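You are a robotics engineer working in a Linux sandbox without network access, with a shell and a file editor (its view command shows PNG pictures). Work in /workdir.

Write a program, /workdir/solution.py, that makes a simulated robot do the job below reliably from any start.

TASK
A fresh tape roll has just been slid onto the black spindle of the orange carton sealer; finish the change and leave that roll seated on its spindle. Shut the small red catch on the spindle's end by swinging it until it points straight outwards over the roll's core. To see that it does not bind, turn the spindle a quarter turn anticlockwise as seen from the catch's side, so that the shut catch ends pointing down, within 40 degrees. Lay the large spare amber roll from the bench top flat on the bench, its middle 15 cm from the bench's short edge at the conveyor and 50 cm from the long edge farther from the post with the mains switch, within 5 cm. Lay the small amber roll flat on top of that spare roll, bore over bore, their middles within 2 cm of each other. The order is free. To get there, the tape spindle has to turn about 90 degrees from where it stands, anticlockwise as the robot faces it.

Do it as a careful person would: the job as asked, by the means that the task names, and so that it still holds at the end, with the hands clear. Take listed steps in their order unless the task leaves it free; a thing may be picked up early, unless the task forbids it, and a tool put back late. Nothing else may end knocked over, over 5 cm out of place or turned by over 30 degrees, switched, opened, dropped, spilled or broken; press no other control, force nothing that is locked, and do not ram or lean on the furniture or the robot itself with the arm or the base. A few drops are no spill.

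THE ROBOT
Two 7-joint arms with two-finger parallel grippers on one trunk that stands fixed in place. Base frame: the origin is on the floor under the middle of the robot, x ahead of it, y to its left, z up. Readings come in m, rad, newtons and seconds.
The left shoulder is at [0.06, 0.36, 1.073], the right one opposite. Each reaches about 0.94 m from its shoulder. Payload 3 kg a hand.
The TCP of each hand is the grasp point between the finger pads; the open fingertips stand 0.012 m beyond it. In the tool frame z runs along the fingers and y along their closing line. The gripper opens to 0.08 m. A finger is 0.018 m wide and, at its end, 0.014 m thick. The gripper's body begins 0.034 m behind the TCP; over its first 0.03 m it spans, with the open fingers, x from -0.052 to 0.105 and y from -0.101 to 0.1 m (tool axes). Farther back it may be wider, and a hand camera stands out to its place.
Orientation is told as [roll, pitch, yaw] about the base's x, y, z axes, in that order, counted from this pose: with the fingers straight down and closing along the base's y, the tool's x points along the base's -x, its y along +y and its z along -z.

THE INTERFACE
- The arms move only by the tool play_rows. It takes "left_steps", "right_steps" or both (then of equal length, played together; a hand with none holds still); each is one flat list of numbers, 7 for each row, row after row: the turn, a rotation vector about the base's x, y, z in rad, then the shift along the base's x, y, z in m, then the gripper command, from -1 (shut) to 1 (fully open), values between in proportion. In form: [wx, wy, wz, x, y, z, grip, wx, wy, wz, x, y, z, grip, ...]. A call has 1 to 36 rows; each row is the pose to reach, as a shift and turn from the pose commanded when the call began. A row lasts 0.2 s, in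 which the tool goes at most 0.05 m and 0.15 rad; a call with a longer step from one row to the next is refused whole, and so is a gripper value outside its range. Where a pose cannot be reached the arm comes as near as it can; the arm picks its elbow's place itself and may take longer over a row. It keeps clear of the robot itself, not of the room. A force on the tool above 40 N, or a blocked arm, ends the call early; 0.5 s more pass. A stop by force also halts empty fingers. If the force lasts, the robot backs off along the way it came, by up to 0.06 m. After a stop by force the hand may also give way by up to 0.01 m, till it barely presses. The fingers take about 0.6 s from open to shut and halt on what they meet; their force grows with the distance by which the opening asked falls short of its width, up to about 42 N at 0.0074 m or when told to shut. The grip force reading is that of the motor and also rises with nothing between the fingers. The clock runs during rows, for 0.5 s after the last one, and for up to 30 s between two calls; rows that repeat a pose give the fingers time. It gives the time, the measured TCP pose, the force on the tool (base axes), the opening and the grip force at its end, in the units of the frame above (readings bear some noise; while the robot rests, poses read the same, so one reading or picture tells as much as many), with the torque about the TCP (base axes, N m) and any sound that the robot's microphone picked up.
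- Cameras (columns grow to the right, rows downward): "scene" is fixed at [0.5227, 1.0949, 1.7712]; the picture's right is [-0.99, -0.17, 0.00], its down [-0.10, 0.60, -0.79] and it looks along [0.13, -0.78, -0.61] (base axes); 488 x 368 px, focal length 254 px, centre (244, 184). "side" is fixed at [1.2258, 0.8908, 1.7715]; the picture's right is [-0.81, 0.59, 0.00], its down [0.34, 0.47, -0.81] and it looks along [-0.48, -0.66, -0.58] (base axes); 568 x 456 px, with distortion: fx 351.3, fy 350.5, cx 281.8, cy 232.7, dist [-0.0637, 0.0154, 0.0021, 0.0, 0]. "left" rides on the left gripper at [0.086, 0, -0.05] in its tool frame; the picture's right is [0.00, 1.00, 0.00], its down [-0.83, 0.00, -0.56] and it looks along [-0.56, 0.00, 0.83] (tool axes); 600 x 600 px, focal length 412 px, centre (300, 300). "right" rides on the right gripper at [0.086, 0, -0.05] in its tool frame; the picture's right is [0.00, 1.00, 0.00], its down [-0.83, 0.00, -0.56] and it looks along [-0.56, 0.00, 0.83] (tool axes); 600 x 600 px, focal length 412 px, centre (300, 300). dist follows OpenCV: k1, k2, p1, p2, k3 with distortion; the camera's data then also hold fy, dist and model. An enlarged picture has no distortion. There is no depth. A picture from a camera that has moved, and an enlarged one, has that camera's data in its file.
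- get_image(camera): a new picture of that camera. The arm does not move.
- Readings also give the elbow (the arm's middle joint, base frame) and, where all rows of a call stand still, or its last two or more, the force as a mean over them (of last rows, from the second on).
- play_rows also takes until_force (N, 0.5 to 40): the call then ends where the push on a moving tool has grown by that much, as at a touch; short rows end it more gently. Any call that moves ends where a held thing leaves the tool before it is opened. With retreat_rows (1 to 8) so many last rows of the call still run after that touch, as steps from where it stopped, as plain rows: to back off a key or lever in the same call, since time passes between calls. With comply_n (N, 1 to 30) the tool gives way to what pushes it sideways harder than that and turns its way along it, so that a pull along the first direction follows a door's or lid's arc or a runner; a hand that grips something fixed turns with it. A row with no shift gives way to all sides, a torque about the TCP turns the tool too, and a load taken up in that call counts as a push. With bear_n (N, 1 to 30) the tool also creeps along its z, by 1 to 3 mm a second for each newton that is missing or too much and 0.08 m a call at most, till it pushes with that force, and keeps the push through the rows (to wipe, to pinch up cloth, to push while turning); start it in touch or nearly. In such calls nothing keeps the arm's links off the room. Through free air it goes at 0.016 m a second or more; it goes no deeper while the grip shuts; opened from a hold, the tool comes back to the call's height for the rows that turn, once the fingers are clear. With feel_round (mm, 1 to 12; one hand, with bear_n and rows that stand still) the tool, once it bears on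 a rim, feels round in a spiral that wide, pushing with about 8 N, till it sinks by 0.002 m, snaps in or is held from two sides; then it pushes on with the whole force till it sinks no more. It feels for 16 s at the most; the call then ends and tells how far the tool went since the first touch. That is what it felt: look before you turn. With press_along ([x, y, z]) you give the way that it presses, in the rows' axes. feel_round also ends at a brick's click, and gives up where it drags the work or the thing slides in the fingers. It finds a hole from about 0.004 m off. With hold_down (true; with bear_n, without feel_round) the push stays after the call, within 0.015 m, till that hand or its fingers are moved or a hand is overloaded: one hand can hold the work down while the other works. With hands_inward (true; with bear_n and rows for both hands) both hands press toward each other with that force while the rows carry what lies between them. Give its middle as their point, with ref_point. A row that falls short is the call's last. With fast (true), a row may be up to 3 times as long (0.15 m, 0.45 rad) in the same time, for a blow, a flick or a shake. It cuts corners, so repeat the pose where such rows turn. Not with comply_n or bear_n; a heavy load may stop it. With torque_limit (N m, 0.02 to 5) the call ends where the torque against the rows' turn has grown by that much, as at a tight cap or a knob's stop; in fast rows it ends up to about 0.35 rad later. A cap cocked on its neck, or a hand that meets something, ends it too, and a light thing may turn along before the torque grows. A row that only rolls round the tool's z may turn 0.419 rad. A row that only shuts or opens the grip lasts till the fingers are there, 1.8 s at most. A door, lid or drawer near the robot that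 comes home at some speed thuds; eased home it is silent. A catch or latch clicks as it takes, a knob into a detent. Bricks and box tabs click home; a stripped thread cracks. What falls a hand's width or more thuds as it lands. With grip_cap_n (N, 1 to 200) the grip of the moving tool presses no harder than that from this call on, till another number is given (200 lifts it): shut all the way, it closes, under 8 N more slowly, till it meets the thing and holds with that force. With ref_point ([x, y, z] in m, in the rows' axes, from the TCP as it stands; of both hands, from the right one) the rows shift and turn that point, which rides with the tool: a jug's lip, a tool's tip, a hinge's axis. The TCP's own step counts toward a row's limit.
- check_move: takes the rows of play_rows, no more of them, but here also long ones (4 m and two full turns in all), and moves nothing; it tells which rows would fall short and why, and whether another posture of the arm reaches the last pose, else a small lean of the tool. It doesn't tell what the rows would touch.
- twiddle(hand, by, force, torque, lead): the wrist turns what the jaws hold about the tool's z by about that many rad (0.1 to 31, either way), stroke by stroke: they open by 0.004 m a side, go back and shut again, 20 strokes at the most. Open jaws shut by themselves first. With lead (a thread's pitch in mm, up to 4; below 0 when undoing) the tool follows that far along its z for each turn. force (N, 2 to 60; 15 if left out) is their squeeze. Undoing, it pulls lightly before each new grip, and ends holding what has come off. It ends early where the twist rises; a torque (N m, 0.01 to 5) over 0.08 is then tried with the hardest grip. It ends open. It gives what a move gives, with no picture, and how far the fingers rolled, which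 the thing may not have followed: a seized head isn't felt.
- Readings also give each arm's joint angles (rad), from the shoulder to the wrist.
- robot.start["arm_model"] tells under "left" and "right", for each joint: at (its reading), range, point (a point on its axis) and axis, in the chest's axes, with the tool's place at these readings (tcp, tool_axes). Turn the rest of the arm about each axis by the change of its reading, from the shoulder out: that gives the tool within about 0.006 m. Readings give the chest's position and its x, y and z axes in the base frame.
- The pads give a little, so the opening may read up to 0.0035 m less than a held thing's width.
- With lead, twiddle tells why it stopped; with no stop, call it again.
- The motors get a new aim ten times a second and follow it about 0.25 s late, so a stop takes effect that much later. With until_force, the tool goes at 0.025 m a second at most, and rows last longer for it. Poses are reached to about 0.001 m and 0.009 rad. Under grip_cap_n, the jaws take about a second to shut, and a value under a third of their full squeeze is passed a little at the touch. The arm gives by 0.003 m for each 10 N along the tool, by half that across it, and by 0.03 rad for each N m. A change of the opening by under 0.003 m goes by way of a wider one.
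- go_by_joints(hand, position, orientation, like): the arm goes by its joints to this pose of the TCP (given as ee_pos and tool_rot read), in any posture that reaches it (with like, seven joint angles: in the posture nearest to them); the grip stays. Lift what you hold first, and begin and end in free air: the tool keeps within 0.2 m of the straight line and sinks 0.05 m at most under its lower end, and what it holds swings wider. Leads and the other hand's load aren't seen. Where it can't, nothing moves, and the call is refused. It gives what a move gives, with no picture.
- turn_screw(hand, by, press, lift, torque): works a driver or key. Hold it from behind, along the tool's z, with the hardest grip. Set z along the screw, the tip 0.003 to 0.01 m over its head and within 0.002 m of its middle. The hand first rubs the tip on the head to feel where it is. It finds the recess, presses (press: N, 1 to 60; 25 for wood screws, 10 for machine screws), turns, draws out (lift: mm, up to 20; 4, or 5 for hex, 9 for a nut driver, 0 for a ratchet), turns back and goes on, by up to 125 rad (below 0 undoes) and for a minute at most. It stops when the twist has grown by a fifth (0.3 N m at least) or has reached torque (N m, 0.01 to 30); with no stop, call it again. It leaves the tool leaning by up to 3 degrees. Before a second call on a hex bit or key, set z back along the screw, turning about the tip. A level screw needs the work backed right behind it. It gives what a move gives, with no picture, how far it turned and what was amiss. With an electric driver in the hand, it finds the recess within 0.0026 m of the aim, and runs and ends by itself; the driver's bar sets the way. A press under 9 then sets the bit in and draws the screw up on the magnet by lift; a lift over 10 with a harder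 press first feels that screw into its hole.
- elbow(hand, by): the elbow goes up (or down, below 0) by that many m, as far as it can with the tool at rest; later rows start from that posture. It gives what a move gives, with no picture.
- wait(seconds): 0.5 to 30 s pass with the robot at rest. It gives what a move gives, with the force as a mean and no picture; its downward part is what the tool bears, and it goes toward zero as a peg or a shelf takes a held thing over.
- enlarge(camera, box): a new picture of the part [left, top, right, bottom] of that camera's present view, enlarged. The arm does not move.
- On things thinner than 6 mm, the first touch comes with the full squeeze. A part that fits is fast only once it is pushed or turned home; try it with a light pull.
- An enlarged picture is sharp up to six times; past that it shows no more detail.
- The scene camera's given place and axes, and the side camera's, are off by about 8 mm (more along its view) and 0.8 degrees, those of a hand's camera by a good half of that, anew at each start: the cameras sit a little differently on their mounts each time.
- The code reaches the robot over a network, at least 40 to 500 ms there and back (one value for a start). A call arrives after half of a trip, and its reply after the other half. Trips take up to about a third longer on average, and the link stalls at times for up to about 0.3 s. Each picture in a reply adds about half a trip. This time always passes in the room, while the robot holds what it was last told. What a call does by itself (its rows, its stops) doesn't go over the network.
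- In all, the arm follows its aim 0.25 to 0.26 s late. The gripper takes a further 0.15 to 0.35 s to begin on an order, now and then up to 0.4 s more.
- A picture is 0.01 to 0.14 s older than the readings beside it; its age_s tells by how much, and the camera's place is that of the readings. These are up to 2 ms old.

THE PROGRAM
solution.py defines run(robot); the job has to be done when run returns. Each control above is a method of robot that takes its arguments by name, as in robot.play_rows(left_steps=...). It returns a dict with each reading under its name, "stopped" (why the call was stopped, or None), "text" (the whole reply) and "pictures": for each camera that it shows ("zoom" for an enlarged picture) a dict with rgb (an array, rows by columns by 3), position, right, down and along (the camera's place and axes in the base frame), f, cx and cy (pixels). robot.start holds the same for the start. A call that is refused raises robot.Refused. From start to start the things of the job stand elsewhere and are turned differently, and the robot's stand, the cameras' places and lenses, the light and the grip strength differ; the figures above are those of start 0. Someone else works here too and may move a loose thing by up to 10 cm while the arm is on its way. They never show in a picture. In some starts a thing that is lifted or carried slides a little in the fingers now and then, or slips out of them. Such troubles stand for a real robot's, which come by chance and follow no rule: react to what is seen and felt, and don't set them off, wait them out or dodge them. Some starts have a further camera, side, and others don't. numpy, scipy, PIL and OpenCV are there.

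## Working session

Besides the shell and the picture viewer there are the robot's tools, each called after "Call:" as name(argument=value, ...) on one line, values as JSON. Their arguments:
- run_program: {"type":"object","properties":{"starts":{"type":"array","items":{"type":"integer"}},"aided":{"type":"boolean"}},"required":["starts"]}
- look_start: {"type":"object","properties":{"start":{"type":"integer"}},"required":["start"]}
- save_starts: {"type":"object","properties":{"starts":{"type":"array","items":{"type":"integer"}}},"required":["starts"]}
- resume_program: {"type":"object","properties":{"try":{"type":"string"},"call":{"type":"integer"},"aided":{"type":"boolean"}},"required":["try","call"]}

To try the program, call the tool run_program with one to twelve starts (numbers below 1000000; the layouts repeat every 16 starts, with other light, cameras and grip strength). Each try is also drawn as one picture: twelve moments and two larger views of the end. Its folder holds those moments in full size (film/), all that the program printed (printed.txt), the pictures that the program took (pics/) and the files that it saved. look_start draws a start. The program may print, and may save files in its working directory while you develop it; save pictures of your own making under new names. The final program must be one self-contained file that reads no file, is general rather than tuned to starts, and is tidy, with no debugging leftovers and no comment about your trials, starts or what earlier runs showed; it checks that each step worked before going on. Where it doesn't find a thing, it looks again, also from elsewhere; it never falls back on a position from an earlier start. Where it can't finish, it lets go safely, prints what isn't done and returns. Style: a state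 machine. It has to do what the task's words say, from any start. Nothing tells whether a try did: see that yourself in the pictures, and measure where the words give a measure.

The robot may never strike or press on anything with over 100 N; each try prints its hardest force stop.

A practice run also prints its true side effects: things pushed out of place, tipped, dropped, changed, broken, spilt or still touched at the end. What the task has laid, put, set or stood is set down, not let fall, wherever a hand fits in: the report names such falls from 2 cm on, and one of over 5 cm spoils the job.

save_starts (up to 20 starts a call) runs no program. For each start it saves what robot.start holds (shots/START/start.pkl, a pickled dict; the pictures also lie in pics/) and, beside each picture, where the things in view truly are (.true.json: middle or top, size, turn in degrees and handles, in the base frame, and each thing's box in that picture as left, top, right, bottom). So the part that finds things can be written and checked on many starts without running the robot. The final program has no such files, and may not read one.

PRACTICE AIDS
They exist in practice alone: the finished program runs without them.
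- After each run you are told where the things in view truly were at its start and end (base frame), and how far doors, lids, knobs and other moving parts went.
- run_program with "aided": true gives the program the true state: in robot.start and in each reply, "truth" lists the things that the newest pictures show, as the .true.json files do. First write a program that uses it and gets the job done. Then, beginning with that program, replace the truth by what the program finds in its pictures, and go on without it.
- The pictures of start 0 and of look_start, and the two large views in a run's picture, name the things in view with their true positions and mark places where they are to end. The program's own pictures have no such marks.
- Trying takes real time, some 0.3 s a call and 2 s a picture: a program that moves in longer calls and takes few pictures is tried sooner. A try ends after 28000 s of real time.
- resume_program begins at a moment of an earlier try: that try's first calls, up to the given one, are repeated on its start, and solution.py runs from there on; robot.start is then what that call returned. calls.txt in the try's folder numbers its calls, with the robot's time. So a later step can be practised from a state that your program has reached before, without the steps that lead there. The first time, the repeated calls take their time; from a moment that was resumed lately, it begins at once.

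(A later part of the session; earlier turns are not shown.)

```bash
cd /workdir && cp dev/good_037.py solution.py && cat $(ls -d runs/* | tail -1)/printed.txt
```

```text
gripped +2mm
   STOP [0.6268, 0.4553, 0.7535] [2.8, 0.0, -0.1] [-0.08, -0.13, -0.01] 0.0684 stopped in row 16 (left hand): the force on the tool changed by as much as was asked; the commanded pose now l
  leg end [0.8164, 0.4566, 0.7549] [-2.3, -0.4, -2.6] 0.0684 23.8 stops 1
   STOP [0.6707, 0.4572, 0.7559] [-1.8, 2.7, -1.1] [-0.06, 0.07, -0.2] 0.0679 stopped in row 4 (left hand): the force on the tool changed by as much as was asked; the commanded pose now li
   STOP [0.6353, 0.4556, 0.7559] [-2.5, 1.2, -0.4] [0.11, 0.04, -0.03] 0.0679 stopped in row 9 (left hand): the force on the tool changed by as much as was asked; the commanded pose now li
   STOP [0.5952, 0.455, 0.7553] [-3.0, -1.3, 2.3] [-0.02, 0.01, 0.02] 0.0679 stopped in row 11 (left hand): the force on the tool changed by as much as was asked; the commanded pose now l
   STOP [0.5736, 0.4555, 0.7549] [-4.4, 0.1, 3.0] [0.09, 0.03, -0.07] 0.0679 stopped in row 7 (left hand): the force on the tool changed by as much as was asked; the commanded pose now li
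  leg end [0.558, 0.4555, 0.7548] [2.5, 1.1, 4.6] 0.0679 22.4 stops 4
   STOP [0.5599, 0.4552, 0.7545] [2.2, -1.0, 0.1] [0.21, 0.19, 0.27] 0.0679 stopped in row 2 (left hand): the force on the tool changed by as much as was asked; the commanded pose now li
   STOP [0.5625, 0.4554, 0.7542] [2.9, -1.0, 1.9] [0.33, -0.15, 0.0] 0.0679 stopped in row 3 (left hand): the force on the tool changed by as much as was asked; the commanded pose now li
   STOP [0.5655, 0.4551, 0.754] [3.1, -0.6, 2.1] [0.08, 0.07, 0.12] 0.0679 stopped in row 3 (left hand): the force on the tool changed by as much as was asked; the commanded pose now li
   STOP [0.5765, 0.4545, 0.7535] [-0.3, -1.1, 1.1] [0.06, -0.07, -0.01] 0.0679 stopped in row 4 (left hand): the force on the tool changed by as much as was asked; the commanded pose now li
   STOP [0.5927, 0.4552, 0.7532] [0.5, 1.1, 3.3] [-0.17, -0.15, -0.38] 0.0679 stopped in row 6 (left hand): the force on the tool changed by as much as was asked; the commanded pose now li
   STOP [0.623, 0.4555, 0.7531] [2.2, -0.3, -0.4] [0.37, 0.22, 0.24] 0.0679 stopped in row 8 (left hand): the force on the tool changed by as much as was asked; the commanded pose now li
   STOP [0.6252, 0.4552, 0.7529] [2.2, 0.5, 1.0] [-0.02, 0.03, 0.05] 0.0679 stopped in row 3 (left hand): the force on the tool changed by as much as was asked; the commanded pose now li
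   STOP [0.6278, 0.4552, 0.7527] [2.8, -2.0, 0.4] [0.37, 0.31, 0.27] 0.0679 stopped in row 3 (left hand): the force on the tool changed by as much as was asked; the commanded pose now li
   STOP [0.6302, 0.4556, 0.7527] [0.6, 1.4, -4.0] [-0.26, -0.16, 0.27] 0.068 stopped in row 3 (left hand): the force on the tool changed by as much as was asked; the commanded pose now li
   STOP [0.6721, 0.4556, 0.753] [0.9, -0.7, -3.9] [0.07, -0.01, 0.17] 0.0679 stopped in row 11 (left hand): the force on the tool changed by as much as was asked; the commanded pose now l
   STOP [0.6773, 0.4554, 0.7536] [1.1, 0.2, -2.4] [-0.01, -0.1, 0.12] 0.0678 stopped in row 3 (left hand): the force on the tool changed by as much as was asked; the commanded pose now li
   STOP [0.7337, 0.4555, 0.7539] [2.5, -1.5, -1.2] [-0.11, -0.02, -0.14] 0.0678 stopped in row 13 (left hand): the force on the tool changed by as much as was asked; the commanded pose now l
  leg end [0.7337, 0.4555, 0.7539] [2.5, -1.5, -1.2] 0.0678 21.8 stops 12
   STOP [0.6605, 0.4562, 0.7546] [0.3, 0.1, -4.5] [-0.06, -0.13, -0.1] 0.0677 stopped in row 17 (left hand): the force on the tool changed by as much as was asked; the commanded pose now l
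  leg end [0.5589, 0.455, 0.7554] [2.0, 0.3, 0.3] 0.0677 21.7 stops 1
   STOP [0.5707, 0.4549, 0.755] [2.3, 0.6, -1.9] [-0.55, -0.22, 0.0] 0.0677 stopped in row 5 (left hand): the force on the tool changed by as much as was asked; the commanded pose now li
   STOP [0.6124, 0.455, 0.7551] [3.4, -1.9, -0.7] [0.1, -0.13, 0.22] 0.0675 stopped in row 10 (left hand): the force on the tool changed by as much as was asked; the commanded pose now l
   STOP [0.6173, 0.4546, 0.7551] [2.9, -1.4, -1.6] [0.02, -0.08, 0.34] 0.0675 stopped in row 3 (left hand): the force on the tool changed by as much as was asked; the commanded pose now li
   STOP [0.6226, 0.4557, 0.7549] [2.4, 0.2, -0.3] [-0.16, -0.16, 0.1] 0.0675 stopped in row 3 (left hand): the force on the tool changed by as much as was asked; the commanded pose now li
   STOP [0.6247, 0.4547, 0.7548] [2.0, 0.5, 0.3] [-0.02, 0.12, -0.08] 0.0675 stopped in row 3 (left hand): the force on the tool changed by as much as was asked; the commanded pose now li
   STOP [0.6259, 0.4548, 0.7549] [2.1, 0.9, 0.0] [-0.09, -0.22, -0.09] 0.0675 stopped in row 2 (left hand): the force on the tool changed by as much as was asked; the commanded pose now li
   STOP [0.6286, 0.4559, 0.7549] [1.2, 1.4, -0.7] [-0.15, -0.22, 0.0] 0.0675 stopped in row 3 (left hand): the force on the tool changed by as much as was asked; the commanded pose now li
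   STOP [0.64, 0.4544, 0.7547] [1.1, 0.6, -1.2] [0.02, -0.06, -0.06] 0.0675 stopped in row 4 (left hand): the force on the tool changed by as much as was asked; the commanded pose now li
   STOP [0.6599, 0.4546, 0.7545] [1.9, -1.3, 0.2] [0.36, 0.22, 0.34] 0.0675 stopped in row 6 (left hand): the force on the tool changed by as much as was asked; the commanded pose now li
   STOP [0.6649, 0.455, 0.7546] [0.8, -1.1, 0.8] [0.18, 0.24, 0.06] 0.0675 stopped in row 3 (left hand): the force on the tool changed by as much as was asked; the commanded pose now li
   STOP [0.6712, 0.4546, 0.7541] [2.7, -0.2, 0.8] [0.39, 0.43, 0.41] 0.0675 stopped in row 3 (left hand): the force on the tool changed by as much as was asked; the commanded pose now li
   STOP [0.673, 0.454, 0.7543] [1.3, -0.1, -2.1] [-0.16, -0.13, 0.28] 0.0675 stopped in row 2 (left hand): the force on the tool changed by as much as was asked; the commanded pose now li
  leg end [0.673, 0.454, 0.7543] [1.3, -0.1, -2.1] 0.0675 21.9 stops 12
  leg end [0.5585, 0.4557, 0.7556] [2.8, 0.3, 0.6] 0.0675 22.2 stops 0
gripped +6mm
   STOP [0.558, 0.4556, 0.7555] [1.5, -1.0, 3.0] [-0.02, 0.26, 0.04] 0.0675 stopped in row 3 (left hand): the force on the tool changed by as much as was asked; the commanded pose now li
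   STOP [0.5601, 0.4565, 0.7552] [1.2, 0.4, 3.3] [0.03, -0.16, 0.1] 0.0675 stopped in row 2 (left hand): the force on the tool changed by as much as was asked; the commanded pose now li
   STOP [0.5618, 0.4568, 0.755] [2.7, 0.7, 4.3] [-0.07, -0.14, -0.03] 0.0675 stopped in row 2 (left hand): the force on the tool changed by as much as was asked; the commanded pose now li
   STOP [0.5973, 0.4559, 0.7549] [3.6, 0.5, -1.3] [-0.22, -0.06, 0.21] 0.0675 stopped in row 9 (left hand): the force on the tool changed by as much as was asked; the commanded pose now li
   STOP [0.6368, 0.4554, 0.7552] [0.2, 0.9, -4.0] [-0.58, -0.3, 0.15] 0.0675 stopped in row 10 (left hand): the force on the tool changed by as much as was asked; the commanded pose now l
   STOP [0.7911, 0.4543, 0.76] [-0.3, -1.1, -5.7] [-0.07, -0.21, -0.23] 0.0675 stopped in row 5 (left hand): the force on the tool changed by as much as was asked; the commanded pose now li
   STOP [0.7982, 0.4557, 0.7602] [0.5, -0.7, -3.5] [0.13, 0.1, 0.32] 0.0675 stopped in row 4 (left hand): the force on the tool changed by as much as was asked; the commanded pose now li
   STOP [0.8017, 0.455, 0.7602] [1.9, -1.9, -4.8] [0.01, -0.1, 0.04] 0.0675 stopped in row 3 (left hand): the force on the tool changed by as much as was asked; the commanded pose now li
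   STOP [0.8048, 0.4568, 0.7603] [0.2, 0.9, -4.4] [0.08, 0.2, 0.19] 0.0675 stopped in row 3 (left hand): the force on the tool changed by as much as was asked; the commanded pose now li
   STOP [0.8056, 0.4562, 0.7605] [1.2, -0.2, -6.7] [0.21, 0.11, 0.2] 0.0675 stopped in row 2 (left hand): the force on the tool changed by as much as was asked; the commanded pose now li
   STOP [0.806, 0.4558, 0.7606] [0.4, 0.4, -4.3] [-0.03, -0.19, 0.0] 0.0675 stopped in row 2 (left hand): the force on the tool changed by as much as was asked; the commanded pose now li
   STOP [0.8066, 0.4565, 0.7607] [2.0, 1.2, -4.0] [0.01, 0.13, 0.06] 0.0675 stopped in row 3 (left hand): the force on the tool changed by as much as was asked; the commanded pose now li
  leg end [0.8066, 0.4565, 0.7607] [2.0, 1.2, -4.0] 0.0675 21.9 stops 12
   STOP [0.8025, 0.4547, 0.7604] [-2.0, -0.7, -2.5] [0.14, 0.06, 0.01] 0.0675 stopped in row 3 (left hand): the force on the tool changed by as much as was asked; the commanded pose now li
   STOP [0.7974, 0.4556, 0.7605] [-3.4, 1.1, -3.0] [-0.17, -0.13, -0.22] 0.0675 stopped in row 3 (left hand): the force on the tool changed by as much as was asked; the commanded pose now li
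   STOP [0.7914, 0.456, 0.7607] [0.9, 0.6, -8.3] [0.35, 0.42, 0.09] 0.0677 stopped in row 3 (left hand): the force on the tool changed by as much as was asked; the commanded pose now li
   STOP [0.7831, 0.4557, 0.7611] [-1.6, -0.3, -5.9] [0.43, 0.28, 0.07] 0.0675 stopped in row 4 (left hand): the force on the tool changed by as much as was asked; the commanded pose now li
   STOP [0.7777, 0.4543, 0.7616] [0.1, -0.7, -6.2] [0.27, 0.38, 0.14] 0.0675 stopped in row 3 (left hand): the force on the tool changed by as much as was asked; the commanded pose now li
   STOP [0.7686, 0.456, 0.7618] [-0.3, -0.1, -7.2] [0.26, 0.53, 0.04] 0.0674 stopped in row 4 (left hand): the force on the tool changed by as much as was asked; the commanded pose now li
   STOP [0.754, 0.4559, 0.7623] [-2.7, -0.2, -4.6] [0.26, 0.13, -0.13] 0.0675 stopped in row 5 (left hand): the force on the tool changed by as much as was asked; the commanded pose now li
   STOP [0.7466, 0.4561, 0.763] [0.7, 1.0, -4.4] [0.1, 0.19, -0.05] 0.0675 stopped in row 4 (left hand): the force on the tool changed by as much as was asked; the commanded pose now li
   STOP [0.7371, 0.454, 0.7633] [-1.3, 0.1, -6.3] [-0.15, -0.1, -0.27] 0.0675 stopped in row 4 (left hand): the force on the tool changed by as much as was asked; the commanded pose now li
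   STOP [0.6961, 0.4538, 0.7646] [-0.3, -0.8, -3.6] [-0.06, 0.17, -0.18] 0.0674 stopped in row 11 (left hand): the force on the tool changed by as much as was asked; the commanded pose now l
   STOP [0.695, 0.4543, 0.7645] [0.5, 0.4, -6.7] [0.02, -0.02, 0.03] 0.0674 stopped in row 2 (left hand): the force on the tool changed by as much as was asked; the commanded pose now li
   STOP [0.689, 0.4552, 0.7648] [-1.9, 0.6, -3.8] [-0.02, 0.16, -0.26] 0.0674 stopped in row 3 (left hand): the force on the tool changed by as much as was asked; the commanded pose now li
  leg end [0.689, 0.4552, 0.7648] [-1.9, 0.6, -3.8] 0.0674 21.4 stops 12
   STOP [0.6949, 0.4558, 0.7646] [0.3, 3.1, -5.8] [-0.19, 0.09, 0.11] 0.0674 stopped in row 3 (left hand): the force on the tool changed by as much as was asked; the commanded pose now li
   STOP [0.7033, 0.4549, 0.765] [-1.2, -0.3, -1.3] [0.11, -0.1, 0.39] 0.0674 stopped in row 4 (left hand): the force on the tool changed by as much as was asked; the commanded pose now li
   STOP [0.7111, 0.4571, 0.7651] [-0.4, 0.8, -6.0] [0.01, -0.06, 0.27] 0.0675 stopped in row 4 (left hand): the force on the tool changed by as much as was asked; the commanded pose now li
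   STOP [0.7185, 0.4542, 0.7652] [2.1, -0.9, -6.2] [-0.19, -0.11, 0.14] 0.0675 stopped in row 3 (left hand): the force on the tool changed by as much as was asked; the commanded pose now li
   STOP [0.7217, 0.4554, 0.7652] [-0.7, -0.4, -2.6] [-0.42, -0.19, -0.01] 0.0675 stopped in row 3 (left hand): the force on the tool changed by as much as was asked; the commanded pose now li
   STOP [0.723, 0.456, 0.7653] [1.7, -0.5, -2.2] [0.14, 0.26, 0.24] 0.0675 stopped in row 2 (left hand): the force on the tool changed by as much as was asked; the commanded pose now li
   STOP [0.7279, 0.4555, 0.7653] [-0.1, 0.6, -6.1] [-0.12, -0.17, 0.09] 0.0675 stopped in row 3 (left hand): the force on the tool changed by as much as was asked; the commanded pose now li
   STOP [0.7405, 0.455, 0.765] [1.7, -1.0, -4.2] [0.15, -0.07, 0.13] 0.0675 stopped in row 4 (left hand): the force on the tool changed by as much as was asked; the commanded pose now li
   STOP [0.7423, 0.455, 0.7651] [-1.1, -0.2, -5.3] [0.04, 0.12, 0.09] 0.0675 stopped in row 3 (left hand): the force on the tool changed by as much as was asked; the commanded pose now li
   STOP [0.7578, 0.4552, 0.7651] [-0.8, 1.1, -4.3] [-0.15, -0.11, -0.15] 0.0675 stopped in row 5 (left hand): the force on the tool changed by as much as was asked; the commanded pose now li
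   STOP [0.7571, 0.4543, 0.7651] [1.4, -1.4, -5.1] [0.05, 0.27, 0.19] 0.0675 stopped in row 2 (left hand): the force on the tool changed by as much as was asked; the commanded pose now li
   STOP [0.7579, 0.4542, 0.7652] [-0.8, -1.1, -2.9] [0.18, -0.1, 0.18] 0.0675 stopped in row 2 (left hand): the force on the tool changed by as much as was asked; the commanded pose now li
  leg end [0.7579, 0.4542, 0.7652] [-0.8, -1.1, -2.9] 0.0675 21.4 stops 12
   STOP [0.7562, 0.4544, 0.7654] [-0.9, 0.0, -2.9] [0.07, -0.14, -0.04] 0.0675 stopped in row 2 (left hand): the force on the tool changed by as much as was asked; the commanded pose now li
   STOP [0.7422, 0.4543, 0.7657] [-0.7, -1.3, -2.8] [0.23, 0.32, 0.17] 0.0675 stopped in row 5 (left hand): the force on the tool changed by as much as was asked; the commanded pose now li
   STOP [0.7375, 0.4544, 0.7657] [-1.6, -0.5, -6.5] [0.02, -0.13, -0.13] 0.0672 stopped in row 3 (left hand): the force on the tool changed by as much as was asked; the commanded pose now li
   STOP [0.698, 0.4553, 0.767] [-4.1, 0.5, -3.1] [-0.08, 0.11, -0.28] 0.0672 stopped in row 10 (left hand): the force on the tool changed by as much as was asked; the commanded pose now l
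   STOP [0.6972, 0.4554, 0.7672] [0.1, 0.1, -8.0] [-0.03, 0.04, -0.02] 0.0672 stopped in row 2 (left hand): the force on the tool changed by as much as was asked; the commanded pose now li
   STOP [0.6635, 0.4552, 0.7681] [-2.3, 0.8, -2.8] [0.0, 0.08, -0.14] 0.0671 stopped in row 9 (left hand): the force on the tool changed by as much as was asked; the commanded pose now li
   STOP [0.6619, 0.4551, 0.768] [-1.0, 0.6, -6.9] [0.16, -0.1, 0.05] 0.0672 stopped in row 3 (left hand): the force on the tool changed by as much as was asked; the commanded pose now li
   STOP [0.6529, 0.4556, 0.7688] [-0.4, 1.8, -6.2] [-0.12, -0.15, 0.0] 0.0672 stopped in row 4 (left hand): the force on the tool changed by as much as was asked; the commanded pose now li
   STOP [0.6488, 0.455, 0.7689] [-1.2, 0.3, -6.0] [0.11, -0.13, -0.05] 0.0671 stopped in row 3 (left hand): the force on the tool changed by as much as was asked; the commanded pose now li
   STOP [0.6441, 0.4561, 0.7693] [-1.5, 0.2, -3.6] [0.3, 0.07, 0.08] 0.0672 stopped in row 3 (left hand): the force on the tool changed by as much as was asked; the commanded pose now li
   STOP [0.6411, 0.456, 0.7692] [0.1, -1.0, -8.0] [0.35, 0.35, -0.05] 0.0671 stopped in row 3 (left hand): the force on the tool changed by as much as was asked; the commanded pose now li
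   STOP [0.6381, 0.4562, 0.7695] [-0.3, -1.0, -6.9] [0.08, 0.01, -0.05] 0.0671 stopped in row 3 (left hand): the force on the tool changed by as much as was asked; the commanded pose now li
  leg end [0.6381, 0.4562, 0.7695] [-0.3, -1.0, -6.9] 0.0671 25.3 stops 12
   STOP [0.6495, 0.4551, 0.7694] [2.1, -0.8, -7.1] [-0.08, -0.25, 0.03] 0.0671 stopped in row 4 (left hand): the force on the tool changed by as much as was asked; the commanded pose now li
   STOP [0.6544, 0.4552, 0.7696] [2.0, -1.1, -7.1] [0.3, 0.38, 0.15] 0.0671 stopped in row 3 (left hand): the force on the tool changed by as much as was asked; the commanded pose now li
   STOP [0.6553, 0.4556, 0.7697] [-2.7, -1.7, -2.6] [0.45, 0.35, 0.09] 0.0671 stopped in row 2 (left hand): the force on the tool changed by as much as was asked; the commanded pose now li
   STOP [0.6651, 0.4567, 0.7695] [2.1, 0.7, -3.3] [0.0, 0.18, -0.06] 0.0671 stopped in row 4 (left hand): the force on the tool changed by as much as was asked; the commanded pose now li
   STOP [0.6665, 0.4559, 0.7695] [1.1, -2.1, -3.6] [0.0, -0.18, 0.29] 0.0671 stopped in row 2 (left hand): the force on the tool changed by as much as was asked; the commanded pose now li
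   STOP [0.6689, 0.4564, 0.7692] [0.5, 1.1, -2.8] [0.06, -0.18, 0.13] 0.0672 stopped in row 3 (left hand): the force on the tool changed by as much as was asked; the commanded pose now li
   STOP [0.6697, 0.4562, 0.769] [0.6, 0.9, -3.1] [-0.26, 0.02, -0.06] 0.0671 stopped in row 2 (left hand): the force on the tool changed by as much as was asked; the commanded pose now li
   STOP [0.6727, 0.4565, 0.7689] [1.4, -0.3, -3.3] [-0.01, -0.16, 0.27] 0.0671 stopped in row 3 (left hand): the force on the tool changed by as much as was asked; the commanded pose now li
   STOP [0.6741, 0.4563, 0.7689] [1.0, -0.1, -3.9] [-0.06, -0.23, 0.09] 0.0672 stopped in row 2 (left hand): the force on the tool changed by as much as was asked; the commanded pose now li
   STOP [0.6742, 0.4561, 0.7689] [-1.2, -0.1, -2.8] [-0.08, -0.25, 0.07] 0.0671 stopped in row 2 (left hand): the force on the tool changed by as much as was asked; the commanded pose now li
   STOP [0.6746, 0.4561, 0.7689] [-1.3, 0.9, -3.2] [-0.07, -0.14, 0.17] 0.0671 stopped in row 2 (left hand): the force on the tool changed by as much as was asked; the commanded pose now li
   STOP [0.6746, 0.4566, 0.7687] [1.5, 0.0, -5.9] [0.0, 0.13, 0.11] 0.0672 stopped in row 2 (left hand): the force on the tool changed by as much as was asked; the commanded pose now li
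  leg end [0.6746, 0.4566, 0.7687] [1.5, 0.0, -5.9] 0.0672 25.3 stops 12
   STOP [0.6629, 0.4566, 0.769] [-0.8, -0.6, -3.4] [0.18, 0.32, 0.04] 0.0671 stopped in row 4 (left hand): the force on the tool changed by as much as was asked; the commanded pose now li
   STOP [0.6611, 0.4577, 0.7688] [0.3, 0.5, -3.7] [-0.03, -0.14, -0.13] 0.0671 stopped in row 3 (left hand): the force on the tool changed by as much as was asked; the commanded pose now li
   STOP [0.6588, 0.457, 0.7692] [-0.9, 0.0, -5.9] [0.02, 0.22, 0.11] 0.0671 stopped in row 2 (left hand): the force on the tool changed by as much as was asked; the commanded pose now li
   STOP [0.6382, 0.4576, 0.7694] [-0.4, -0.1, -5.8] [0.18, 0.29, -0.13] 0.0671 stopped in row 6 (left hand): the force on the tool changed by as much as was asked; the commanded pose now li
   STOP [0.624, 0.4566, 0.7697] [-0.5, -0.1, -3.8] [-0.13, -0.19, -0.19] 0.0671 stopped in row 5 (left hand): the force on the tool changed by as much as was asked; the commanded pose now li
   STOP [0.6228, 0.4575, 0.7696] [-0.1, 1.3, -3.9] [0.0, -0.16, -0.13] 0.0671 stopped in row 2 (left hand): the force on the tool changed by as much as was asked; the commanded pose now li
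   STOP [0.62, 0.4566, 0.7697] [-2.1, -1.4, -1.3] [0.23, 0.26, -0.02] 0.0671 stopped in row 3 (left hand): the force on the tool changed by as much as was asked; the commanded pose now li
   STOP [0.6179, 0.4567, 0.7698] [-2.6, 0.1, -4.7] [0.0, -0.15, -0.12] 0.0671 stopped in row 2 (left hand): the force on the tool changed by as much as was asked; the commanded pose now li
   STOP [0.6132, 0.4556, 0.7699] [1.3, 0.8, -8.4] [0.35, 0.32, -0.03] 0.0671 stopped in row 3 (left hand): the force on the tool changed by as much as was asked; the commanded pose now li
   STOP [0.6039, 0.4564, 0.7702] [-1.3, 0.4, -7.4] [0.05, 0.07, -0.1] 0.0671 stopped in row 4 (left hand): the force on the tool changed by as much as was asked; the commanded pose now li
   STOP [0.5918, 0.4552, 0.7701] [0.9, -1.7, -4.1] [0.54, 0.39, 0.08] 0.0671 stopped in row 5 (left hand): the force on the tool changed by as much as was asked; the commanded pose now li
   STOP [0.5839, 0.4558, 0.7699] [-0.8, 0.5, -3.9] [0.19, 0.19, 0.0] 0.0671 stopped in row 4 (left hand): the force on the tool changed by as much as was asked; the commanded pose now li
  leg end [0.5839, 0.4558, 0.7699] [-0.8, 0.5, -3.9] 0.0671 24.6 stops 12
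loose
   STOP [0.626, 0.4554, 0.764] [1.2, -0.8, 0.0] [0.03, 0.0, -0.04] 0.0739 stopped in row 14 (left hand): the force on the tool changed by as much as was asked; the commanded pose now l
   STOP [0.6279, 0.4556, 0.7638] [-0.1, -1.3, -0.6] [0.0, 0.0, -0.06] 0.074 stopped in row 2 (left hand): the force on the tool changed by as much as was asked; the commanded pose now li
   STOP [0.652, 0.4567, 0.762] [-0.4, -0.5, -0.2] [0.01, 0.03, -0.02] 0.074 stopped in row 7 (left hand): the force on the tool changed by as much as was asked; the commanded pose now li
   STOP [0.6582, 0.4563, 0.7615] [1.0, -1.2, 0.0] [0.03, 0.0, -0.04] 0.0738 stopped in row 3 (left hand): the force on the tool changed by as much as was asked; the commanded pose now li
   STOP [0.6808, 0.4558, 0.7617] [-1.3, -0.7, -0.1] [-0.06, -0.01, -0.09] 0.0739 stopped in row 7 (left hand): the force on the tool changed by as much as was asked; the commanded pose now li
   STOP [0.7541, 0.4558, 0.7556] [0.4, -0.7, 0.4] [0.05, -0.02, 0.01] 0.0736 stopped in row 17 (left hand): the force on the tool changed by as much as was asked; the commanded pose now l
   STOP [0.7649, 0.457, 0.7549] [0.7, 0.0, 0.2] [0.01, 0.04, -0.01] 0.0736 stopped in row 4 (left hand): the force on the tool changed by as much as was asked; the commanded pose now li
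   STOP [0.7669, 0.4557, 0.7562] [-0.6, -2.2, -0.9] [-0.02, 0.0, -0.05] 0.0736 stopped in row 3 (left hand): the force on the tool changed by as much as was asked; the commanded pose now li
  leg end [0.8153, 0.4565, 0.7528] [-3.7, -0.2, 1.6] 0.0756 5.0 stops 8
   STOP [0.8086, 0.4553, 0.7514] [-0.3, 0.1, 0.0] [0.01, -0.04, 0.03] 0.0732 stopped in row 3 (left hand): the held thing left the tool; the commanded pose is now the measured one
  leg end [0.5541, 0.4559, 0.7515] [4.4, -0.2, 0.2] 0.0747 3.8 stops 1
   STOP [0.5607, 0.4574, 0.7499] [-0.5, 0.2, 0.6] [0.03, 0.0, 0.06] 0.0736 stopped in row 3 (left hand): the held thing left the tool; the commanded pose is now the measured one
   STOP [0.582, 0.4583, 0.7515] [-0.1, -0.4, -0.8] [0.01, 0.0, 0.04] 0.0737 stopped in row 7 (left hand): the force on the tool changed by as much as was asked; the commanded pose now li
   STOP [0.6928, 0.4553, 0.7518] [-0.3, -1.5, 0.2] [-0.01, -0.05, -0.01] 0.0736 stopped in row 24 (left hand): the force on the tool changed by as much as was asked; the commanded pose now l
   STOP [0.7081, 0.4564, 0.751] [-0.2, -0.1, 0.5] [-0.01, 0.02, 0.01] 0.0734 stopped in row 5 (left hand): the force on the tool changed by as much as was asked; the commanded pose now li
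   STOP [0.7273, 0.4553, 0.7506] [0.8, -1.5, 0.0] [0.01, -0.01, 0.01] 0.0738 stopped in row 6 (left hand): the force on the tool changed by as much as was asked; the commanded pose now li
   STOP [0.7432, 0.456, 0.7514] [-1.0, -0.5, 0.5] [0.02, 0.02, -0.13] 0.0742 stopped in row 6 (left hand): the force on the tool passed its limit at 40 N (the readings are from after the 
   STOP [0.7951, 0.4551, 0.7522] [-2.9, 0.2, -0.2] [0.06, 0.09, -0.16] 0.0743 stopped in row 13 (left hand): the force on the tool passed its limit at 40 N (the readings are from after the
  leg end [0.8159, 0.4556, 0.7524] [-4.5, 0.5, -0.5] 0.0756 4.0 stops 7
   STOP [0.8098, 0.4552, 0.7526] [-0.7, -0.8, 1.2] [-0.1, -0.05, -0.08] 0.0736 stopped in row 3 (left hand): the held thing left the tool; the commanded pose is now the measured one
   STOP [0.6455, 0.456, 0.751] [-2.0, 2.0, 0.0] [0.01, 0.01, 0.05] 0.0742 stopped in row 7 (left hand): the force on the tool changed by as much as was asked; the commanded pose now li
   STOP [0.5886, 0.456, 0.7524] [-2.5, 1.7, 0.5] [-0.02, 0.07, 0.09] 0.0742 stopped in row 13 (left hand): the force on the tool changed by as much as was asked; the commanded pose now l
  leg end [0.5586, 0.4542, 0.7532] [3.6, 0.0, 1.0] 0.0753 3.7 stops 3
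```

```bash
cd /workdir && cmp solution.py dev/good_037.py && echo "clean final in place" && python3 -c "import solution" && tail -14 solution.py
```

```text
clean final in place


def run(robot):
    left, right = Arm(robot, "left"), Arm(robot, "right")
    try:
        for arm, outward in ((right, -0.02), (left, 0.09)):
            arm.go(arm.position + (arm.shoulder[1] + outward - arm.position[1]) * LEFT)
    except (Setback, robot.Refused) as setback:
        print(f"Nothing is done, as the hands do not get clear of the post: {setback}")
        return
    if not SpindleJob(right).run():
        print("Not done: shutting the catch and turning the spindle until the catch points down.")
    if not RollJob(left).run():
        print("Not done: laying the large spare roll at its place with the small roll on top.")
```

Call:
run_program(starts=[522433,533554,544675,555796], aided=false)

```text
start 522433: the program ran to its end; ended at 231 s after 119 calls; force stops 0; side effects: none; picture: runs/047_start522433/film.png
truly, at the start (base frame, m): tape roll catch middle [0.825, -0.359, 1.318], turned to 100.0 degrees (shut 0.0, open 120.0); tape spindle middle [0.874, -0.379, 1.311], turned to 0.0 degrees (shut 0.0, open 360.0); spare machine tape roll middle [0.66, 0.408, 0.74], turned 98.0 degrees; hand tape roll middle [0.694, 0.685, 0.74], turned -37.0 degrees; mains isolator middle [0.317, 0.07, 1.125], turned to 45.0 degrees (shut -45.0, open 45.0)
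truly, at the end (base frame, m): tape roll catch middle [0.825, -0.38, 1.281], turned to -0.0 degrees (shut 0.0, open 120.0); tape spindle middle [0.874, -0.379, 1.311], turned to 90.9 degrees (shut 0.0, open 360.0); spare machine tape roll middle [0.923, 0.464, 0.74], turned 105.0 degrees; hand tape roll middle [0.925, 0.463, 0.788], turned -40.0 degrees; large tape roll middle [0.873, -0.38, 1.309], turned 90.0 degrees; steel roller middle [0.854, 0.28, 0.691], turned to 0.0 degrees (shut 0.0, open 360.0); pressure wheel middle [0.726, -0.416, 0.946], turned to 0.0 degrees (shut 0.0, open 360.0); pressure wheel middle [0.726, -0.536, 0.946], turned to 0.0 degrees (shut 0.0, open 360.0); steel roller middle [0.854, 0.215, 0.691], turned to 0.0 degrees (shut 0.0, open 360.0); tape applying roller middle [0.869, -0.496, 0.976], turned to 0.0 degrees (shut 0.0, open 360.0)
truly, parts that move: tape roll catch turns from 0 (shut) to 120 (open) degrees: 100 at the start, -0 to 100 on the way, -0 at the end; tape spindle turns from 0 (shut) to 360 (open) degrees: 0 at the start, 0 to 90.9 on the way, 90.9 at the end; mains isolator turns from -45 (shut) to 45 (open) degrees: 45 at the start, 45 to 45 on the way, 45 at the end; pressure wheel turns from 0 (shut) to 360 (open) degrees: 0 at the start, 0 to 0 on the way, 0 at the end; pressure wheel turns from 0 (shut) to 360 (open) degrees: 0 at the start, 0 to 0 on the way, 0 at the end; tape applying roller turns from 0 (shut) to 360 (open) degrees: 0 at the start, 0 to 0 on the way, 0 at the end; pressure wheel turns from 0 (shut) to 360 (open) degrees: 0 at the start, 0 to 0 on the way, 0 at the end; sprung roller arm slides from 0 (shut) to 20 (open) mm: -0 at the start, -0 to -0 on the way, -0 at the end

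start 533554: the program ran to its end; ended at 277 s after 119 calls; force stops 0; side effects: none; picture: runs/047_start533554/film.png
truly, at the start (base frame, m): tape roll catch middle [0.775, -0.409, 1.318], turned to 100.0 degrees (shut 0.0, open 120.0); tape spindle middle [0.824, -0.429, 1.311], turned to 0.0 degrees (shut 0.0, open 360.0); spare machine tape roll middle [0.683, 0.355, 0.74], turned -82.0 degrees; hand tape roll middle [0.594, 0.567, 0.74], turned -164.0 degrees
truly, at the end (base frame, m): tape roll catch middle [0.775, -0.429, 1.281], turned to -0.0 degrees (shut 0.0, open 120.0); tape spindle middle [0.824, -0.429, 1.311], turned to 89.6 degrees (shut 0.0, open 360.0); spare machine tape roll middle [0.882, 0.417, 0.74], turned -81.0 degrees; hand tape roll middle [0.882, 0.416, 0.788], turned -167.0 degrees; large tape roll middle [0.823, -0.43, 1.309], turned 90.0 degrees; pressure wheel middle [0.676, -0.466, 0.946], turned to 0.0 degrees (shut 0.0, open 360.0); steel roller middle [0.804, 0.23, 0.691], turned to 0.0 degrees (shut 0.0, open 360.0); steel roller middle [0.804, 0.165, 0.691], turned to 0.0 degrees (shut 0.0, open 360.0)
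truly, parts that move: tape roll catch turns from 0 (shut) to 120 (open) degrees: 100 at the start, 0 to 100.9 on the way, -0 at the end; tape spindle turns from 0 (shut) to 360 (open) degrees: 0 at the start, 0 to 89.6 on the way, 89.6 at the end; pressure wheel turns from 0 (shut) to 360 (open) degrees: 0 at the start, 0 to 0 on the way, 0 at the end; pressure wheel turns from 0 (shut) to 360 (open) degrees: 0 at the start, 0 to 0 on the way, 0 at the end; pressure wheel turns from 0 (shut) to 360 (open) degrees: 0 at the start, 0 to 0 on the way, 0 at the end; tape applying roller turns from 0 (shut) to 360 (open) degrees: 0 at the start, 0 to 0 on the way, 0 at the end; sprung roller arm slides from 0 (shut) to 20 (open) mm: -0 at the start, -0 to -0 on the way, -0 at the end; pressure wheel turns from 0 (shut) to 360 (open) degrees: 0 at the start, 0 to 0 on the way, 0 at the end

start 544675: the program ran to its end; ended at 227 s after 117 calls; force stops 0; side effects: none; picture: runs/047_start544675/film.png
truly, at the start (base frame, m): tape roll catch middle [0.775, -0.409, 1.318], turned to 100.0 degrees (shut 0.0, open 120.0); tape spindle middle [0.824, -0.429, 1.311], turned to 0.0 degrees (shut 0.0, open 360.0); spare machine tape roll middle [0.644, 0.413, 0.74], turned 107.0 degrees; hand tape roll middle [0.691, 0.655, 0.74], turned 26.0 degrees; mains isolator middle [0.267, 0.02, 1.125], turned to 45.0 degrees (shut -45.0, open 45.0)
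truly, at the end (base frame, m): tape roll catch middle [0.775, -0.429, 1.281], turned to 0.0 degrees (shut 0.0, open 120.0); tape spindle middle [0.824, -0.429, 1.311], turned to 89.0 degrees (shut 0.0, open 360.0); spare machine tape roll middle [0.875, 0.414, 0.74], turned 108.0 degrees; hand tape roll middle [0.874, 0.414, 0.788], turned 28.0 degrees; large tape roll middle [0.823, -0.43, 1.309], turned 90.0 degrees; pressure wheel middle [0.676, -0.466, 0.946], turned to 0.0 degrees (shut 0.0, open 360.0); steel roller middle [0.804, 0.23, 0.691], turned to 0.0 degrees (shut 0.0, open 360.0); pressure wheel middle [0.676, -0.586, 0.946], turned to 0.0 degrees (shut 0.0, open 360.0); tape applying roller middle [0.819, -0.546, 0.976], turned to 0.0 degrees (shut 0.0, open 360.0); steel roller middle [0.804, 0.165, 0.691], turned to 0.0 degrees (shut 0.0, open 360.0)
truly, parts that move: tape roll catch turns from 0 (shut) to 120 (open) degrees: 100 at the start, 0 to 100 on the way, 0 at the end; tape spindle turns from 0 (shut) to 360 (open) degrees: 0 at the start, 0 to 89 on the way, 89 at the end; mains isolator turns from -45 (shut) to 45 (open) degrees: 45 at the start, 45 to 45 on the way, 45 at the end; pressure wheel turns from 0 (shut) to 360 (open) degrees: 0 at the start, 0 to 0 on the way, 0 at the end; pressure wheel turns from 0 (shut) to 360 (open) degrees: 0 at the start, 0 to 0 on the way, 0 at the end; tape applying roller turns from 0 (shut) to 360 (open) degrees: 0 at the start, 0 to 0 on the way, 0 at the end; sprung roller arm slides from 0 (shut) to 20 (open) mm: -0 at the start, -0 to -0 on the way, -0 at the end; pressure wheel turns from 0 (shut) to 360 (open) degrees: 0 at the start, 0 to 0 on the way, 0 at the end

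start 555796: the program ran to its end; ended at 262 s after 123 calls; force stops 0; side effects: none; picture: runs/047_start555796/film.png
truly, at the start (base frame, m): tape roll catch middle [0.825, -0.358, 1.318], turned to 100.0 degrees (shut 0.0, open 120.0); tape spindle middle [0.874, -0.379, 1.311], turned to 0.0 degrees (shut 0.0, open 360.0); spare machine tape roll middle [0.733, 0.422, 0.74], turned 54.0 degrees; hand tape roll middle [0.654, 0.664, 0.74], turned 69.0 degrees; mains isolator middle [0.317, 0.07, 1.125], turned to 45.0 degrees (shut -45.0, open 45.0)
truly, at the end (base frame, m): tape roll catch middle [0.825, -0.379, 1.281], turned to -0.0 degrees (shut 0.0, open 120.0); tape spindle middle [0.874, -0.379, 1.311], turned to 90.1 degrees (shut 0.0, open 360.0); spare machine tape roll middle [0.908, 0.465, 0.74], turned 56.0 degrees; hand tape roll middle [0.91, 0.465, 0.788], turned 68.0 degrees; large tape roll middle [0.873, -0.379, 1.309], turned 90.0 degrees; pressure wheel middle [0.726, -0.416, 0.946], turned to 0.0 degrees (shut 0.0, open 360.0); steel roller middle [0.854, 0.28, 0.691], turned to 0.0 degrees (shut 0.0, open 360.0); steel roller middle [0.854, 0.215, 0.691], turned to 0.0 degrees (shut 0.0, open 360.0)
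truly, parts that move: tape roll catch turns from 0 (shut) to 120 (open) degrees: 100 at the start, -0 to 100.2 on the way, -0 at the end; tape spindle turns from 0 (shut) to 360 (open) degrees: 0 at the start, 0 to 90.1 on the way, 90.1 at the end; mains isolator turns from -45 (shut) to 45 (open) degrees: 45 at the start, 45 to 45 on the way, 45 at the end; pressure wheel turns from 0 (shut) to 360 (open) degrees: 0 at the start, 0 to 0 on the way, 0 at the end; pressure wheel turns from 0 (shut) to 360 (open) degrees: 0 at the start, 0 to 0 on the way, 0 at the end; pressure wheel turns from 0 (shut) to 360 (open) degrees: 0 at the start, 0 to 0 on the way, 0 at the end; sprung roller arm slides from 0 (shut) to 20 (open) mm: -0 at the start, -0 to -0 on the way, -0 at the end; tape applying roller turns from 0 (shut) to 360 (open) degrees: 0 at the start, 0 to 0 on the way, 0 at the end
```

```bash
cd /workdir && cmp solution.py dev/good_037.py && echo "clean final in place"; echo "printed output in the 24 final tries:"; cat runs/037_*/printed.txt runs/040_*/printed.txt runs/047_*/printed.txt | wc -c
```

```text
clean final in place
printed output in the 24 final tries:
0
```

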